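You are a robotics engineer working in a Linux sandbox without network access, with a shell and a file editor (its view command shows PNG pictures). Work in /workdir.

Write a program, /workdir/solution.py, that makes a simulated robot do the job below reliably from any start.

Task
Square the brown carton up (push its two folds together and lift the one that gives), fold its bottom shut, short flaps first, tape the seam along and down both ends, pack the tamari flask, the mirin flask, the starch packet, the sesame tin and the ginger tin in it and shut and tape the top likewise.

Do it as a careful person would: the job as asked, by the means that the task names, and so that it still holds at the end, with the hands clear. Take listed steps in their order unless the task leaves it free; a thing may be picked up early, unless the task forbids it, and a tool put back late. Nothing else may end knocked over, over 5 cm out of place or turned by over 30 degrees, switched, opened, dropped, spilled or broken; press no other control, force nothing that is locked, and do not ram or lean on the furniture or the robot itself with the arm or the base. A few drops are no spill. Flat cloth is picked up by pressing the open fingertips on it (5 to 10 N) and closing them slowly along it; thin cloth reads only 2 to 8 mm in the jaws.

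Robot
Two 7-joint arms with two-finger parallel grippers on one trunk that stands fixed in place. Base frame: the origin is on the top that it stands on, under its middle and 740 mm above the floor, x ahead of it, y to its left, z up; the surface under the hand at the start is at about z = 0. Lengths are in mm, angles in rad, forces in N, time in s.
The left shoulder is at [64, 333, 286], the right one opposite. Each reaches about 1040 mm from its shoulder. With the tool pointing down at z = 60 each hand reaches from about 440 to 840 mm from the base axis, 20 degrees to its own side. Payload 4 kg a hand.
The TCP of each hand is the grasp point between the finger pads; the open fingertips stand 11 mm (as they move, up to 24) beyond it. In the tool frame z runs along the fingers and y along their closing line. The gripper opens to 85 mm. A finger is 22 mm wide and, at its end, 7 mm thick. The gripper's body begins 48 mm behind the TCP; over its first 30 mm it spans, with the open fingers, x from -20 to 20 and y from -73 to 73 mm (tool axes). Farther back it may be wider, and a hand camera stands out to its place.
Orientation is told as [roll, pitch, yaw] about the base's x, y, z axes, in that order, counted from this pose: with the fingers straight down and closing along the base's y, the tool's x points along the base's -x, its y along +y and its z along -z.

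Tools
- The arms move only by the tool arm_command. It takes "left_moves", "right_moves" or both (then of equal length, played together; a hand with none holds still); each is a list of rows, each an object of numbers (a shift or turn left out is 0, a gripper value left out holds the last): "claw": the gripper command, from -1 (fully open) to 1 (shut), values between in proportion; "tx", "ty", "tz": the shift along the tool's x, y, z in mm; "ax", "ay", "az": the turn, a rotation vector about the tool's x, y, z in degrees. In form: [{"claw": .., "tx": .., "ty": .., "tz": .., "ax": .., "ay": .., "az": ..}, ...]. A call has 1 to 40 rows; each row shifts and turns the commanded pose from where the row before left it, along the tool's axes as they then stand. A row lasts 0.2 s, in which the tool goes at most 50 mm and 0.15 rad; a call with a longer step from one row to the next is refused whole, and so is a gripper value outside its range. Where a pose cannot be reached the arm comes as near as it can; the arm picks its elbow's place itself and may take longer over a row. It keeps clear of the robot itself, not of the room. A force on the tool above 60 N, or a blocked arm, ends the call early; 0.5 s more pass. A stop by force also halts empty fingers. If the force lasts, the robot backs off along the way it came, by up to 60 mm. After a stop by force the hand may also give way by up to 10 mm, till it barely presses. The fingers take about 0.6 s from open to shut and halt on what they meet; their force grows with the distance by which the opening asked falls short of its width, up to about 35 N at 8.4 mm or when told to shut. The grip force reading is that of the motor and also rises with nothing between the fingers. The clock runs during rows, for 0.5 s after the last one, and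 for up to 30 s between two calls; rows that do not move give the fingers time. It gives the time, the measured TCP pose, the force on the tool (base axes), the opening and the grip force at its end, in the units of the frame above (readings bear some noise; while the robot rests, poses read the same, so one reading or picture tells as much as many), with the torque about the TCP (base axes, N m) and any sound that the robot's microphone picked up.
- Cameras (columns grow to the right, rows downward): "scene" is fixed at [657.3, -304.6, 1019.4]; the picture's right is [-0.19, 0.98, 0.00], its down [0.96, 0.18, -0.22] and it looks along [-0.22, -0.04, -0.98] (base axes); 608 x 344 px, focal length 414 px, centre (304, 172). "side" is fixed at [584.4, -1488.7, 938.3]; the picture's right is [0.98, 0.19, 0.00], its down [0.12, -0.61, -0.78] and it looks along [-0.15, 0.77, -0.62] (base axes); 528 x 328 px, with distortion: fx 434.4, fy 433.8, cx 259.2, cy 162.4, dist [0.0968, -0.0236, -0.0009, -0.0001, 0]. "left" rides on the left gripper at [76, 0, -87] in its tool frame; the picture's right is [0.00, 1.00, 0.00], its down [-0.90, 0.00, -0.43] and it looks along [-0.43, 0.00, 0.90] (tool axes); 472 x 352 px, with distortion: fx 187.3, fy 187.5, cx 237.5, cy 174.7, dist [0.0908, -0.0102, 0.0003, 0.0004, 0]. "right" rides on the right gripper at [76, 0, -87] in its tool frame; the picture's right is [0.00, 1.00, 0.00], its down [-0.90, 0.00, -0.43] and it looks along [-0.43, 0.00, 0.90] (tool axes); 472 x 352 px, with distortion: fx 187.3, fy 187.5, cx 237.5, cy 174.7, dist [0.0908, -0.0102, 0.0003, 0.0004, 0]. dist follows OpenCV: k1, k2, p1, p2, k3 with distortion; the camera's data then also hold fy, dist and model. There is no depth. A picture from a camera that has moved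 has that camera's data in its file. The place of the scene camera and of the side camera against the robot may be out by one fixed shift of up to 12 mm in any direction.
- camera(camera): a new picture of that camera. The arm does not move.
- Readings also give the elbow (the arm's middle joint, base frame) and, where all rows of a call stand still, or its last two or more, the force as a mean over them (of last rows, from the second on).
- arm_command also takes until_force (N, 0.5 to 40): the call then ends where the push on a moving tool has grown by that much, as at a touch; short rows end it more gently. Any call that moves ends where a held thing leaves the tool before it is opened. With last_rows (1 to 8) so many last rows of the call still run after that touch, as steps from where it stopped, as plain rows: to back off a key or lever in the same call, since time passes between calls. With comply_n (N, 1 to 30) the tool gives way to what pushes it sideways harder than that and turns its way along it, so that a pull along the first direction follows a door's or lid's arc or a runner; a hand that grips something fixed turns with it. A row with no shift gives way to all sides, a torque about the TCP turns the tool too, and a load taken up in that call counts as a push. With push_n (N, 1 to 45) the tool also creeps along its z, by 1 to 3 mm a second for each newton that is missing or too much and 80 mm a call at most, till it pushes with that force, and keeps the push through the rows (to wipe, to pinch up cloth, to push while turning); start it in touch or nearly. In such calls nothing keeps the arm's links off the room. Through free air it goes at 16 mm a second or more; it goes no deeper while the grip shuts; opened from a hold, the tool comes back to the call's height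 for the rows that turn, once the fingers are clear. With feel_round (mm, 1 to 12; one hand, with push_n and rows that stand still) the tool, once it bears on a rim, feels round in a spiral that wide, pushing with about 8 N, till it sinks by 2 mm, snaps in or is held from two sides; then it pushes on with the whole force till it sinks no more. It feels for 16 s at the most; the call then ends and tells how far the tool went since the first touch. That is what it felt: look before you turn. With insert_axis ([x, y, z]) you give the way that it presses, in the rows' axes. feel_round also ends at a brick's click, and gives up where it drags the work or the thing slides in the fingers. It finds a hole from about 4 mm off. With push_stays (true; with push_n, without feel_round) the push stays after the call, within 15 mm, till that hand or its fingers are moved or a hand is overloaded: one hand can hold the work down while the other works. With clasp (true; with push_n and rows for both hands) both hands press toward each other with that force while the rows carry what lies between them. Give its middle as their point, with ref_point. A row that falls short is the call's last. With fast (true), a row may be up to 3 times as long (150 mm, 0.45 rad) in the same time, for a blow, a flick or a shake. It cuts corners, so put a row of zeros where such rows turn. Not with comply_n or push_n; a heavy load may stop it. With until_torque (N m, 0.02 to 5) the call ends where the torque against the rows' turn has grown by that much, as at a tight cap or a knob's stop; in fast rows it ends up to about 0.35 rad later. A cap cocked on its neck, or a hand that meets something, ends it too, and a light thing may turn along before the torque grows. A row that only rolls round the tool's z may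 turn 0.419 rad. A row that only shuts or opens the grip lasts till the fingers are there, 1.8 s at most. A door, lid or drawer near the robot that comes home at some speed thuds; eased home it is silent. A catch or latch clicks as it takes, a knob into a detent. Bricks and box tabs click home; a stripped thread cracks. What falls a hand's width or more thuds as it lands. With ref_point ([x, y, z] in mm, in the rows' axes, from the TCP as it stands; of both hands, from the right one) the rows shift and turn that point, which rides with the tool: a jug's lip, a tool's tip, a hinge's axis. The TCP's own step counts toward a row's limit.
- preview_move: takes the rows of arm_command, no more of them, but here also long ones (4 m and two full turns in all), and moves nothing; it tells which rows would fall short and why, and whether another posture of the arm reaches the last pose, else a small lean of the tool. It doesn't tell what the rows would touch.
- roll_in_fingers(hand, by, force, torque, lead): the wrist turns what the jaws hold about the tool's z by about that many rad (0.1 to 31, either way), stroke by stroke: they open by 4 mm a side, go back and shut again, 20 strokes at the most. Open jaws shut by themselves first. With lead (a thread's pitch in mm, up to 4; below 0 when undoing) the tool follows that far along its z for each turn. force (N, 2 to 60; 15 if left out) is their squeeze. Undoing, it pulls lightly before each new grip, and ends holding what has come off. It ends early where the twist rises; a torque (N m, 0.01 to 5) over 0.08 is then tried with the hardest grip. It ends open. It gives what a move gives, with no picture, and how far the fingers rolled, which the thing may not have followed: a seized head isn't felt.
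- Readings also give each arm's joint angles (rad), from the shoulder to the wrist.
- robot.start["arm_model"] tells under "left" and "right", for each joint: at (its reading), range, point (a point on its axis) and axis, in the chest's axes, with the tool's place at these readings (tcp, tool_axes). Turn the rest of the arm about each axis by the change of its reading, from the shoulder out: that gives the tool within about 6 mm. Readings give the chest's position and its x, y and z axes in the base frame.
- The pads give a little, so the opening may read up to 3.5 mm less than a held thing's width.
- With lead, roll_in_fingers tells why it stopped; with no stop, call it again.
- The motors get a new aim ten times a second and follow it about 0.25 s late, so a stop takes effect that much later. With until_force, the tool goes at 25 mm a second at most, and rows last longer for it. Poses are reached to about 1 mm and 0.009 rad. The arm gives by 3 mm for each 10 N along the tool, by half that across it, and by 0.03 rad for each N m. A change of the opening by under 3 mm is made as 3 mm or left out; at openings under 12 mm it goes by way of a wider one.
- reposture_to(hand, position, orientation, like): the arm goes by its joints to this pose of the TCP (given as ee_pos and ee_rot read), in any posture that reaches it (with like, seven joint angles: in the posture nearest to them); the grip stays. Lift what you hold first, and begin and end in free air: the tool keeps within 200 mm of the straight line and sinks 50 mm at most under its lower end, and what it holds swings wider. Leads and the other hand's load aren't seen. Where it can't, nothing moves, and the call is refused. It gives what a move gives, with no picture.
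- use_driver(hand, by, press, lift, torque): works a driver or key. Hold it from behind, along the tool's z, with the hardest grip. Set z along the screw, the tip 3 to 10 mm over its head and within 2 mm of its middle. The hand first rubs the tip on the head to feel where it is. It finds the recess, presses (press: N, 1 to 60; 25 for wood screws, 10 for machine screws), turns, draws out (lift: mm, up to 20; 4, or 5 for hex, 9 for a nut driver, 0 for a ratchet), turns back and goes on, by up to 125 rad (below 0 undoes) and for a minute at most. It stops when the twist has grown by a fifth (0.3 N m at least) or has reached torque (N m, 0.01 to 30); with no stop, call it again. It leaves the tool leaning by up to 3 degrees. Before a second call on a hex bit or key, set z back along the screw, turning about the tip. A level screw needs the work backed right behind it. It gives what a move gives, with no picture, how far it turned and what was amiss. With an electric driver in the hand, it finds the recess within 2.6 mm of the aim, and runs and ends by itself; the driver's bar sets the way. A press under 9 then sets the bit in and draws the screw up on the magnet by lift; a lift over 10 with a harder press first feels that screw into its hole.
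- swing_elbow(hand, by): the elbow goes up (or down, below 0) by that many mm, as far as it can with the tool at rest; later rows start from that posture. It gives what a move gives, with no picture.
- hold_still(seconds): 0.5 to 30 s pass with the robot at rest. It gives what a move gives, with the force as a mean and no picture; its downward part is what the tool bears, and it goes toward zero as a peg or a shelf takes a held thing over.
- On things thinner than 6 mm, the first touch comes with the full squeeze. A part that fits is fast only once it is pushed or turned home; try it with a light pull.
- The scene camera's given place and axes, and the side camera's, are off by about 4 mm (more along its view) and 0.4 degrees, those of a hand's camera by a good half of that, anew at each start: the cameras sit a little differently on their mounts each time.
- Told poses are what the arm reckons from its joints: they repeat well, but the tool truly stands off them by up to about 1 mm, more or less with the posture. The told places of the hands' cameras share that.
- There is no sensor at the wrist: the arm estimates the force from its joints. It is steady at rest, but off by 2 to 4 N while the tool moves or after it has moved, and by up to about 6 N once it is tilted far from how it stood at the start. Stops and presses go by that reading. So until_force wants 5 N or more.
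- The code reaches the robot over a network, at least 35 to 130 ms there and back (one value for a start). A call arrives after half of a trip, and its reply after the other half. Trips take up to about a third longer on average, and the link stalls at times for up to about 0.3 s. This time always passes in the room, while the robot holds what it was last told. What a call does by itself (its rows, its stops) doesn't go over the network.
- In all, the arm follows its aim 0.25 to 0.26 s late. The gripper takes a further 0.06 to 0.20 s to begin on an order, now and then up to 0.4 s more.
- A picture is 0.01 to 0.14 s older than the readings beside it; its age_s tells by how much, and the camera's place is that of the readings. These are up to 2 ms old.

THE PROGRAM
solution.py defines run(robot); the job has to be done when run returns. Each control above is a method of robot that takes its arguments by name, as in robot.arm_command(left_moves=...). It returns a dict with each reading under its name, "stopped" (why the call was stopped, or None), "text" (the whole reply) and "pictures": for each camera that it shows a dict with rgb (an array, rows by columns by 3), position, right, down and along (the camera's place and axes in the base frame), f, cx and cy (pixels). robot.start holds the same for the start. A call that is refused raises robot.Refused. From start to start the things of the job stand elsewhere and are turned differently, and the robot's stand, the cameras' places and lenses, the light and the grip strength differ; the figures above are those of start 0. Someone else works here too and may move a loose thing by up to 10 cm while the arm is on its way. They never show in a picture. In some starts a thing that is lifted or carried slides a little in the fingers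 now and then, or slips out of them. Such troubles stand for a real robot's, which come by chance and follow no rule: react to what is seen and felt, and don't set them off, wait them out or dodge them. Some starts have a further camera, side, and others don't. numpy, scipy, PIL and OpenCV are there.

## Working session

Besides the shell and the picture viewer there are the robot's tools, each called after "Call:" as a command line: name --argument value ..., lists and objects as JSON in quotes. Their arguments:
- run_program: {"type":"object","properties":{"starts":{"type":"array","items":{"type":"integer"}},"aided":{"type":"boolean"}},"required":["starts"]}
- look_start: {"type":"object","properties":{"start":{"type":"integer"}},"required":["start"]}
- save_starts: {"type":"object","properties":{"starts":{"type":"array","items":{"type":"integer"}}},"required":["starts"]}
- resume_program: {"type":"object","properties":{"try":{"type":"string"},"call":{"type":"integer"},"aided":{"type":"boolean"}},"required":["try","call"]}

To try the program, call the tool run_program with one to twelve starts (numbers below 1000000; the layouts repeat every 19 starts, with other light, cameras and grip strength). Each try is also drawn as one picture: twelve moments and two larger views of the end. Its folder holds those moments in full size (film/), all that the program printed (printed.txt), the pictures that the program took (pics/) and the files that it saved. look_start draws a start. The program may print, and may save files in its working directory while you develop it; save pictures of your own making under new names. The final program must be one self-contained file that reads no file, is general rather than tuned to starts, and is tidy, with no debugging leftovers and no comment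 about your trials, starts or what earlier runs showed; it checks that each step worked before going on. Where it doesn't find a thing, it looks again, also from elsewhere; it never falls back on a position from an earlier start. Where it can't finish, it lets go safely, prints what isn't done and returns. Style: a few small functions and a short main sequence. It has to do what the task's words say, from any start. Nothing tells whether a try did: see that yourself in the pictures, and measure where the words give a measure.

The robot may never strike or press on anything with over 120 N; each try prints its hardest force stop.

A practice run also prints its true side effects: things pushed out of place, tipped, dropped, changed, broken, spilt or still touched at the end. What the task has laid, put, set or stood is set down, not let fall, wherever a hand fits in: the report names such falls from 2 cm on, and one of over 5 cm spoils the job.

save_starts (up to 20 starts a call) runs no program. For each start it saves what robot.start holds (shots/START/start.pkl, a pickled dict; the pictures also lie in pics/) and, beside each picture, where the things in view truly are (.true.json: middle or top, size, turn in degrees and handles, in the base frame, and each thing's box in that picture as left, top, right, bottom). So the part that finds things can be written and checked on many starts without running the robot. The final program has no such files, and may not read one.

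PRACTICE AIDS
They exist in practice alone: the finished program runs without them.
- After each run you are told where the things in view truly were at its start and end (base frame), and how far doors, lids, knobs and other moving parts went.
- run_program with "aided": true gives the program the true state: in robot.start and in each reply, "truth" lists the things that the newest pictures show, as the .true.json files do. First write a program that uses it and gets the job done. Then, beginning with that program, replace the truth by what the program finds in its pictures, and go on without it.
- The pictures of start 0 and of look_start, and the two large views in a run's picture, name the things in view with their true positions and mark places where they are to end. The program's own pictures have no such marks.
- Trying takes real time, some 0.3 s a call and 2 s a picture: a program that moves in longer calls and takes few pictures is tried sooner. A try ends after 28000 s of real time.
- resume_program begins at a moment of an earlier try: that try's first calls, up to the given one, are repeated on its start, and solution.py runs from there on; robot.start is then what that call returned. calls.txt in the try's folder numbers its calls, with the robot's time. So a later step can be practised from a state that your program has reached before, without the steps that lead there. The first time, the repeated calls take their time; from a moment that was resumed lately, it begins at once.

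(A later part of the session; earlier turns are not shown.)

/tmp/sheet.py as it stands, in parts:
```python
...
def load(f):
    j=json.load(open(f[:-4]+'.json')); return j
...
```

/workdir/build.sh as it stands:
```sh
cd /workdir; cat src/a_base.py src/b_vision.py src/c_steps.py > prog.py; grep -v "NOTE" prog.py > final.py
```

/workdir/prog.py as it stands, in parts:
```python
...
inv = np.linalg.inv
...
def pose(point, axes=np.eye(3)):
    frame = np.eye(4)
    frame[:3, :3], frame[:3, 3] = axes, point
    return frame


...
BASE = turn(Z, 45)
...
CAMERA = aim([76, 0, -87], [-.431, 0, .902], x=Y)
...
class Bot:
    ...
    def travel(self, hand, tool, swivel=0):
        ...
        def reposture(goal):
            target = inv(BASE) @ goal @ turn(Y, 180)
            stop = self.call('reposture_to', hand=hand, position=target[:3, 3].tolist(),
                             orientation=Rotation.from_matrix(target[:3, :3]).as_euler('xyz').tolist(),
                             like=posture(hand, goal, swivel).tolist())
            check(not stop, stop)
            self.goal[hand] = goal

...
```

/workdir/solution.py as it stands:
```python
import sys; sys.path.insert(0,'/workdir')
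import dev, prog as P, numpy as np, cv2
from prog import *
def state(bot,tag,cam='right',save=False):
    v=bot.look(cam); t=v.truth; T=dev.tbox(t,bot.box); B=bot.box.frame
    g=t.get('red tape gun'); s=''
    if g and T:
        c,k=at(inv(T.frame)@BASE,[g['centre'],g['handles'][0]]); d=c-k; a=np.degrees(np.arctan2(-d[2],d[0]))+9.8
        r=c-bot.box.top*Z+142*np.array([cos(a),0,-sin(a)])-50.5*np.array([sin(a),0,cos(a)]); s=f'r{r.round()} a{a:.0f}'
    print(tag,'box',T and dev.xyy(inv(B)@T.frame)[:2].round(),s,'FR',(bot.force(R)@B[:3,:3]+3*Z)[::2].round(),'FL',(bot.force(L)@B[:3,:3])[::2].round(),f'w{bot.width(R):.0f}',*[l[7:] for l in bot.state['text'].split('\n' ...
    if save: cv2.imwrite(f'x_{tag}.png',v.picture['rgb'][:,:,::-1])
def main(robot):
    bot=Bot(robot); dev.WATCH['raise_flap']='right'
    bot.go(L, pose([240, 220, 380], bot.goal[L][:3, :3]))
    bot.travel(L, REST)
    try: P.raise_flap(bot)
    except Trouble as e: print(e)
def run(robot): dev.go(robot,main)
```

```bash
cd /workdir; ls -d runs/*_start* | awk -F_ '{print $1}' | uniq -c | awk '$1>=6' | tr '\n' ' '; echo; for f in runs/{06[5-9],0[7-9]?,10?}_start*/printed.txt; do d=$(dirname $f); grep -q DROP $f && continue; grep -H "held thing left" $f | grep -v "Trying" | grep -v -E "raise_flap|push_folds|fold_long|set_corners|shove|hold_seam|slide_gun|bend_long|fold_short|turn_over" | cut -c6-110; done | awk '{print $2}' | cut -d: -f1 | sort | uniq -c; for f in runs/{06[5-9],0[7-9]?,10?}_start*/printed.txt; do grep -q DROP $f && continue; grep -H -E "Stopped|TROUBLE" $f | cut -c6-150; done | tail -40
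```

```text
      6 runs/061      12 runs/067       8 runs/075      12 runs/078      10 runs/081      10 runs/083      10 runs/090       9 runs/091      10 runs/100       6 runs/104       8 runs/106      10 runs/107 
      1 fetch_gun
      1 flask
      3 pick
      1 put
      1 right_gun
     11 run_tape
      3 stopped
      3 stow_gun
065_start11/printed.txt:TROUBLE the tape gun slipped in the fingers ['run:1034', 'seal:861', 'stow_gun:812', 'gun_grasp:805', 'check:24']
065_start3/printed.txt:TROUBLE the tape gun slipped in the fingers ['run:1034', 'seal:860', 'run_tape:839', 'gun_grasp:805', 'check:24']
066_start11/printed.txt:TROUBLE cannot find the standing carton ['seal:864', 'find_box:576']
067_start114/printed.txt:Stopped: a move was refused: it found no way there; nothing moved. Not done: shutting and taping its top, putting the ta
067_start115/printed.txt:Stopped: a move was refused: it found no way there; nothing moved. Not done: shutting and taping its top, putting the ta
067_start116/printed.txt:Stopped: cannot make out the carton from close by. Not done: squaring the carton up, shutting and taping its bottom, tur
067_start118/printed.txt:Stopped: cannot make out the carton from close by. Not done: squaring the carton up, shutting and taping its bottom, tur
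067_start120/printed.txt:Stopped: cannot make out the carton from close by. Not done: squaring the carton up, shutting and taping its bottom, tur
067_start122/printed.txt:Stopped: the flap slid off the finger. Not done: squaring the carton up, shutting and taping its bottom, turning it over
067_start123/printed.txt:Stopped: a move was refused: it found no way there; nothing moved. Not done: shutting and taping its bottom, turning it 
067_start124/printed.txt:Stopped: cannot make out the carton from close by. Not done: squaring the carton up, shutting and taping its bottom, tur
067_start127/printed.txt:Stopped: the flap slid off the finger. Not done: squaring the carton up, shutting and taping its bottom, turning it over
067_start129/printed.txt:Stopped: the flap slid off the finger. Not done: squaring the carton up, shutting and taping its bottom, turning it over
067_start130/printed.txt:Stopped: cannot make out the carton from close by. Not done: squaring the carton up, shutting and taping its bottom, tur
067_start132/printed.txt:Stopped: cannot make out the carton from close by. Not done: squaring the carton up, shutting and taping its bottom, tur
075_start190/printed.txt:Stopped: cannot find the standing carton. Not done: shutting and taping its bottom, turning it over, packing it, shuttin
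075_start192/printed.txt:Stopped: cannot find the standing carton. Not done: shutting and taping its top, putting the tape gun back.
075_start195/printed.txt:Stopped: the tape does not hold the seam. Not done: shutting and taping its bottom, turning it over, packing it, shuttin
075_start197/printed.txt:Stopped: cannot find the standing carton. Not done: shutting and taping its bottom, turning it over, packing it, shuttin
075_start199/printed.txt:Stopped: cannot find the standing carton. Not done: shutting and taping its bottom, turning it over, packing it, shuttin
075_start206/printed.txt:Stopped: a move was refused: it found no way there; nothing moved. Not done: shutting and taping its bottom, turning it 
078_start217/printed.txt:Stopped: cannot find the tamari flask. Not done: packing it, shutting and taping its top, putting the tape gun back.
081_start237/printed.txt:Stopped: a long flap is not shut. Not done: shutting and taping its bottom, turning it over, packing it, shutting and ta
083_start242/printed.txt:Stopped: cannot find the tape gun. Not done: shutting and taping its bottom, turning it over, packing it, shutting and t
085_start228/printed.txt:TROUBLE stopped in row 3 (left hand): the force on the tool passed its limit at 60 N (the readings are from after the st
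086_start228/printed.txt:TROUBLE stopped in row 5 (left hand): the arm was blocked (upper arm on something outside); the commanded pose is now th
091_start392/printed.txt:Stopped: cannot make out the carton. Not done: shutting and taping its bottom, turning it over, packing it, shutting and
091_start394/printed.txt:Stopped: cannot find the tape gun. Not done: shutting and taping its top, putting the tape gun back.
094_start394/printed.txt:TROUBLE the right arm finds no way ['right_gun:1009', 'travel:287']
095_start394/printed.txt:TROUBLE the right arm finds no way ['right_gun:1010', 'travel:287']
096_start394/printed.txt:TROUBLE the right arm finds no way ['right_gun:1010', 'travel:287']
098_start394/printed.txt:TROUBLE out of reach ['retry:711', 'seal:1145', 'fold_long_flaps:962', 'go:259', 'move:256']
100_start400/printed.txt:Stopped: cannot find the ginger tin. Not done: packing it, shutting and taping its top, putting the tape gun back.
105_start405/printed.txt:TROUBLE cannot find the ginger tin ['retry:743', 'pack_good:1363', 'pick:1304', 'close_in:681', 'survey:674']
```

```bash
cd /workdir; sed -n 140,350p src/b_vision.py
```

```text
def disc(x, y, radius):
    return [(x + radius * cos(angle), y + radius * sin(angle)) for angle in range(0, 360, 15)]


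Look = namedtuple('Look', 'lines spots tones weights cell trust least size')
GREY, LABEL, KRAFT = (170, 170, 170), (205, 205, 195), (150, 115, 75)
RED, TAPE = (175, 50, 50), (185, 120, 55)


def painted(cell, trust, least, *faces, size=None):
    """How a thing looks from above: faces (outline, height, colour) painted in turn over the table.

    It is sampled once a cell, trust tells how much its colours count beside its edges, and least
    is the lowest rating that counts as a find.
    """
    spots, colours, weights, lines = [], [], [], []
    for x, y in around(12 * cell, cell, 0, 1)[:, :2, 3]:
        depths = [cv2.pointPolygonTest(np.float32(outline), (x, y), True) for outline, _, _ in faces]
        layers = [(0, GREY, .25)] + [(*face[1:], 1) for face, depth in zip(faces, depths) if depth > 0]
        if max(depths) > -1.5 * cell:
            height, colour, weight = layers[-1]
            spots, colours, weights = spots + [(x, y, height)], colours + [colour], weights + [weight]
    for outline, height, _ in faces:
        spacing = min(cell, cv2.arcLength(np.float32(outline), True) / 22)
        lines.append(trace([(*corner, height) for corner in (*outline, outline[0])], spacing))
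    return Look(np.vstack(lines), np.array(spots), tones(colours), np.float32(weights),
                cell, trust, least, size)


def flask(body, cap):
    """A flask's looks: with its label up, and rolled over."""
    neck = [(23, -13), (39, -7.5), (39, 7.5), (23, 13)], 22, body
    bare = neck, (oblong(-54, 23.5, -16, 16), 28, body), (oblong(39.5, 54, -10, 10), 22, cap)
    label = oblong(-44.5, 16, -11, 11), 33, LABEL
    return [painted(6.7, 1.2, 1.03, *faces, size=(108, 33, 33)) for faces in ((*bare, label), bare)]


def packet(body):
    """A packet's looks: lying flat, and on its narrow side."""
    return [painted(8, .25, .71, (oblong(-37, 37, -half, half), size[2], body), size=size)
            for half, size in ((21, (75, 45, 36)), (17, (75, 36, 45)))]


def tin(width, height, body):
    """A tin's looks: upright, upside down, and on its side."""
    end, label = (disc(0, 0, width / 2), height, body), (oblong(-17, 17, -10, 10), height, LABEL)
    side = oblong(-width / 2, width / 2, -height / 2, height / 2), 28, body
    return [painted(6, 1.2, 1.03, end, label, size=(width, width, height)),
            painted(6, 1.2, 1.22, end, size=(width, width, height)),
            painted(6, 1.2, 1.1, side, size=(width, height, 40))]


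LOOKS = {'tamari flask': flask((40, 30, 30), RED),
         'mirin flask': flask((180, 140, 45), LABEL),
         'starch packet': packet((180, 140, 90)),
         'sesame tin': tin(45, 38, (55, 125, 90)),
         'ginger tin': tin(43, 40, (210, 115, 60)),
         'carton': [painted(20, .5, .56, (oblong(-167, -33, -117, 117), 7, KRAFT),
                            (oblong(-27, 167, -120, 120), 13, KRAFT),
                            (oblong(-170, 170, -48, 48), 12, KRAFT))],
         'tape gun': [painted(14, .8, .85, (oblong(-150, -22, -28, -8), 42, RED),
                              (disc(36.5, 9.5, 54), 55, TAPE), (disc(36.5, 9.5, 38), 55, RED),
                              (disc(142, -50.5, 11.5), 55, (45, 45, 45)))],
         'overturned gun': [painted(14, .8, .85, (oblong(-150, -40, 8, 28), 38, RED),
                                    (disc(36.5, -9.5, 54), 54, TAPE), (disc(36.5, -9.5, 38), 54, RED),
                                    ([(-41, -20), (64, -21), (148, 52), (-41, 35)], 58, (220, 220, 220)))]}


def likeness(views, look, frames, slack):
    return np.mean([view.edge_fit(look.lines, frames, slack).mean(axis=1)
                    + view.colour_fit(look, frames, slack) * look.trust for view in views], axis=0)


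def locate(bot, views, name, middle, reach, swing=180, doubt=0):
    """The frame of a thing that lies within this reach and swing of the middle, or None.

    Once anything has fallen, the thing may show any of its looks; the one seen is noted.
    """
    def match(look):
        frame, rating = best_frame(partial(likeness, views, look), middle, reach, min(1.4 * look.cell, 20),
                                   swing if len(looks) == 1 else 180, 20)
        NOTE.append(rating - look.least)
        return rating - look.least, frame, look

    looks = LOOKS[name] if bot.lost_hold else LOOKS[name][:1]
    margin, frame, look = max(map(match, looks), key=lambda found: found[0])
    NOTE.append(np.array([margin, *NOTE[-len(looks):]]))
    if margin > -doubt:
        bot.looks[name] = look
        return frame


def slide_in_jaws(view, look, tool, grasp):
    """How far a held good has slid along the tool's x; a long way takes clear evidence."""
    slides = np.arange(-72, 73, 3)
    frames = np.array([tool @ shift(slide, 0, 0) @ inv(grasp) for slide in slides])
    ratings = likeness([view], look, frames, 1)
    NOTE.append((ratings[np.abs(slides) > 6].max() - ratings[np.abs(slides) <= 6].max(), slides[ratings.argmax()], ratings.max()))
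    return slides[np.argmax(ratings - .2 * (np.abs(slides) > 6))]


def locate_held_gun(view, expected):
    """The frame of the tape gun, which can slide and turn along the jaws that hold it, or None."""
    def rate(frames, slack):
        return view.edge_fit(choices, frames, slack).mean(axis=2).max(axis=1)

    hub = shift(36.5, 0, 55) @ turn(X, 90)
    rings = [trace([(*corner, z) for corner in disc(36.5, 9.5, radius)], 15)
             for radius, z in ((54, 55), (38, 55), (14, 59))]
    lines = np.vstack([*rings, trace([(-22, -25, 42), (-22, -11, 42)], 2)])
    choices = np.array([at(inv(hub), lines + aside * Y) for aside in np.linspace(-5, 5, 11)])
    frame, rating = best_frame(rate, expected @ hub, 24, 3, 15, 3)
    NOTE.append(rating)
    return frame @ inv(hub) if rating > .4 else None


# The standing carton's frame lies under its middle, x along the seam. Flap angles count inward
# from upright and are listed for the sides +x, -x, +y and -y; bare is a flap's length without tape.

Box = namedtuple('Box', 'frame top flaps bare', defaults=[72])


def panel(top, side, angle=None, length=72):
    """The corners of a flap at an angle, or without one of the wall under it."""
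    distance, half, fold = (102, 70, top - 6) if side < 2 else (72, 100, top - 2)
    hinge = turn(Z, (0, 180, 90, -90)[side]) @ shift(distance, 0, fold)
    corners = (-1, 0), (-1, 1), (1, 1), (1, 0)
    if angle is None:
        return at(hinge, [(2, y * (half + 2), -z * fold) for y, z in corners])
    return at(hinge @ turn(Y, -angle), [(0, y * (half - 2), z * length) for y, z in corners])


def in_sight(points, eye, panels):
    """Which points no panel hides from the eye."""
    free = np.ones(points.shape[:-1], bool)
    for a, b, _, d in panels:
        axes = inv(np.column_stack([b - a, d - a, unit(np.cross(b - a, d - a))]))
        source, ends = axes @ (eye - a), (points - a) @ axes.T
        hits = source + (ends - source) * source[2] / (source[2] - ends[..., 2:] + 1e-9)
        free &= (ends[..., 2] * np.sign(source[2]) > -3) | (np.abs(hits[..., :2] - .5).max(axis=-1) > .5)
    return free


def locate_box(views, expected):
    """The standing carton with the angles of its upper flaps, or None."""
    def sighted(outlines, others):
        """The lines of some alternative outlines, and per view which of them can be seen."""
        lines = np.array([trace(outline, 15) for outline in outlines])
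        middles = lines.mean(axis=2)
        return lines, [in_sight(middles, at(inv(frame), view.eye), others)
                       & (view.read('free', view.pixels(middles, frame))[..., 0] > .5) for view in views]

    def support(lines, shown, frames, slack):
        return sum((view.edge_fit(lines, frames, slack) * seen).sum(axis=-1)
                   for view, seen in zip(views, shown))

    def flap_choices(side, changes):
        others = walls + [panel(top, other, flaps[other]) for other in range(4) if other != side]
        return sighted([panel(top, side, flaps[side] + change, expected.bare) for change in changes], others)

    def rate(frames, slack):
        total = sum(support(*part, frames, slack).max(axis=1) for part in parts)
        return total / (sum(np.mean(shown, axis=1).sum() for _, shown in parts) + 20)

    frame, top, flaps = expected.frame, expected.top, list(expected.flaps)
    walls = [panel(top, side) for side in range(4)]
    rounds = (110, 11, 28, [0]), (12, 4, 6, range(-9, 10, 3)), (4, 2, 2, range(-4, 5, 2))
    for reach, step, swing, play in rounds:
        panels = walls + [panel(top, side, flaps[side]) for side in range(4)]
        parts = [sighted([wall], panels) for wall in walls] + [flap_choices(side, play) for side in range(4)]
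        frame, rating = best_frame(rate, frame, reach, step, swing, step / 2)
        for side in (2, 3) if min(flaps[2:]) > 45 else (2, 3, 0, 1):
            changes = np.arange(-90, 91, 2) - flaps[side]
            fits = support(*flap_choices(side, changes), frame[None], step / 3)[0]
            flaps[side] += changes[np.argmax(fits - np.abs(changes) / 15)]
    NOTE.append(rating)
    return expected._replace(frame=frame, flaps=tuple(flaps)) if rating > .35 else None


def contents(view, box):
    """The tones inside the open carton, as a map with a cell every 2 mm."""
    grid = np.moveaxis(np.mgrid[-100:101:2, -70:71:2, 35:36], 0, -1)[:, :, 0]
    return view.read('tones', view.pixels(grid, box.frame), 1)


def has_gained(before, after):
    """Whether a patch of a good's size differs between two such maps, however they are nudged."""
    after = after - np.median(after - before, axis=(0, 1))
    nudged = [np.roll(before, cells - 2, (0, 1)) for cells in np.argwhere(np.ones((5, 5)))]
    change = np.linalg.norm(after - nudged, axis=-1).min(axis=0)[2:-2, 2:-2]
    NOTE.append(cv2.blur(np.minimum(change, .3), (15, 15)).max())
    return cv2.blur(np.minimum(change, .3), (15, 15)).max() > .18


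def is_taped(views, box):
    """Whether a strip that is redder than the card beside it covers the seam and both ends."""
    def redness(view, point):
        reds = view.read('tones', view.pixels(point + np.outer([-10, 10, -46, 46], Y), frame), 1)[:, 1]
        return reds[:2].min() - reds[2:].mean()

    def covered(points, normal):
        """Whether tape shows at all of the points but one, which glare may hide."""
        facing = [view for view in views if (at(inv(frame), view.eye) - points[0]) @ normal > 0]
        NOTE.append(sorted(max(redness(view, point) for view in facing) for point in points)[1])
        return sum(all(redness(view, point) < .035 for view in facing) for point in points) <= 1

    frame, top = box.frame, box.top
    ends = [covered([(104 * side, 0, top - drop) for drop in (18, 25, 32, 39)], side * X) for side in (1, -1)]
    return covered([(x, 0, top) for x in range(-90, 71, 20)], Z) and all(ends)
```

```bash
cd /workdir; python - <<'E'
import glob,json,os,numpy as np,cv2
from prog import *
r='runs/107_start422'
out=[]
for f in sorted(glob.glob(r+'/pics/*_right.json')):
    j=json.load(open(f)); F=BASE@pose(j['position'],np.column_stack([j[a] for a in ('right','down','along')]))@inv(CAMERA)
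    out.append(os.path.basename(f)[:3]+str(F[:3,3].round().astype(int).tolist()).replace(' ',''))
print(' '.join(out))
E
```

```text
000[752,-29,246] 008[703,-172,363] 010[845,-92,366] 013[788,-206,169] 026[797,-193,168] 051[342,102,368] 097[341,102,368] 111[341,102,368] 131[341,102,368] 134[925,-122,358] 136[905,-57,288] 140[1013,70,195] 145[959,13,201] 149[969,-115,141] 155[817,-75,196] 157[818,-75,195] 167[968,-118,141] 174[817,-75,196] 177[178,248,429] 182[212,192,377] 185[294,58,352] 198[819,-78,196] 209[341,101,367] 212[311,44,259] 231[342,102,368] 235[463,-142,362] 237[605,-62,366] 253[341,101,368] 265[341,101,368] 268[270,170,227] 271[528,-85,148] 280[232,145,243] 287[270,173,227] 288[270,173,227] 292[655,108,147] 300[236,198,261] 308[270,172,227] 309[270,173,227] 313[429,165,148] 321[238,213,252] 328[272,176,227] 329[271,176,227] 333[472,37,150] 347[341,101,368] 350[271,174,226] 355[463,-142,362] 357[605,-62,366] 359[426,95,150] 367[274,157,253] 374[272,175,227] 375[272,175,227] 379[547,81,153] 387[179,166,256] 394[272,175,227] 401[342,101,368] 412[342,101,368] 427[341,102,368] 440[341,102,368] 457[341,101,368] 460[968,-117,141] 466[817,-75,196] 469[185,251,359] 475[218,196,309] 477[298,57,284] 489[817,-73,197] 500[341,101,368] 503[322,46,190] 506[958,13,200] 512[1012,69,194]
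```

```bash
cd /workdir; for f in runs/{06[5-9],0[7-9]?,10?}_start*/printed.txt; do grep -q DROP $f && continue; grep -H "held thing left" $f | grep -E "run_tape|gun|pick|put" | cut -c6-90; done
```

```text
067_start123/printed.txt:#105 run_tape:966 stopped in row 3 (left hand): the held thi
075_start192/printed.txt:#398 run_tape:987 stopped in row 11 (left hand): the held th
075_start195/printed.txt:#116 run_tape:1002 stopped in row 3 (left hand): the held th
075_start195/printed.txt:#171 run_tape:1002 stopped in row 3 (left hand): the held th
075_start195/printed.txt:#226 run_tape:1002 stopped in row 3 (left hand): the held th
075_start195/printed.txt:#281 run_tape:1002 stopped in row 3 (left hand): the held th
075_start197/printed.txt:#87 slide_gun:918 stopped in row 7 (right hand): the held th
075_start206/printed.txt:#115 run_tape:1002 stopped in row 3 (left hand): the held th
075_start206/printed.txt:#159 run_tape:989 stopped in row 3 (left hand): the held thi
075_start206/printed.txt:#171 run_tape:1002 stopped in row 3 (left hand): the held th
075_start206/printed.txt:#226 run_tape:1002 stopped in row 3 (left hand): the held th
078_start213/printed.txt:#219 pick:1149 stopped in row 4 (right hand): the held thing
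078_start217/printed.txt:#186 pick:1149 stopped in row 4 (right hand): the held thing
078_start220/printed.txt:#291 put:1160 stopped (right hand): the held thing left the 
078_start221/printed.txt:#367 slide_gun:929 stopped in row 5 (right hand): the held t
078_start223/printed.txt:#408 slide_gun:929 stopped in row 18 (right hand): the held 
078_start224/printed.txt:#87 slide_gun:929 stopped in row 6 (right hand): the held th
081_start230/printed.txt:#419 stow_gun:987 stopped in row 8 (right hand): the held th
081_start230/printed.txt:#488 slide_gun:944 stopped in row 18 (right hand): the held 
081_start237/printed.txt:#112 stow_gun:989 stopped in row 4 (right hand): the held th
091_start391/printed.txt:#421 slide_gun:998 stopped in row 18 (right hand): the held 
091_start392/printed.txt:#124 fetch_gun:1023 stopped in row 5 (right hand): the held 
091_start392/printed.txt:#162 stow_gun:1045 stopped in row 4 (right hand): the held t
091_start394/printed.txt:#369 run_tape:1067 stopped in row 5 (right hand): the held t
098_start394/printed.txt:#50 right_gun:1011 stopped in row 8 (right hand): the held t
099_start394/printed.txt:#112 slide_gun:1053 stopped in row 15 (right hand): the held
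102_start401/printed.txt:#24 pick:1285 stopped in row 2 (right hand): the held thing 
```

```bash
cd /workdir; sh build.sh; cp final.py solution.py; python -m py_compile solution.py && echo ok; awk 'length>110' solution.py; diff final_v2.py solution.py
```

```text
ok
781,785c781,783
<     def straddle(flat, roll, width, press, y=-25):
<         """The hand rolled about its holding fingertip, which stands at y on the carton."""
<         def tool(x, roll):
<             hand = aim([0, -width / 2, tip(width)], -Z, x=X)
<             return flat @ shift(x, y, 13 - press) @ turn(X, -roll) @ hand
---
>     def tool(flat, x, roll, width=85, press=0, y=-25):
>         """The hand rolled about its holding fingertip, which stands at x and y on the carton."""
>         return flat @ shift(x, y, 13 - press) @ turn(X, -roll) @ aim([0, -width / 2, tip(width)], -Z, x=X)
787,788c785,787
<         reached = (x for x in (60, 35, 10) if reaches(R, raised(tool(x, -5), 60), tool(x, 55)))
<         return tool(next(reached, -10), roll)
---
>     def straddle(flat, *stance):
>         reached = (x for x in (60, 35, 10) if reaches(R, raised(tool(flat, x, -5), 60), tool(flat, x, 55)))
>         return tool(flat, next(reached, -10), *stance)
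```

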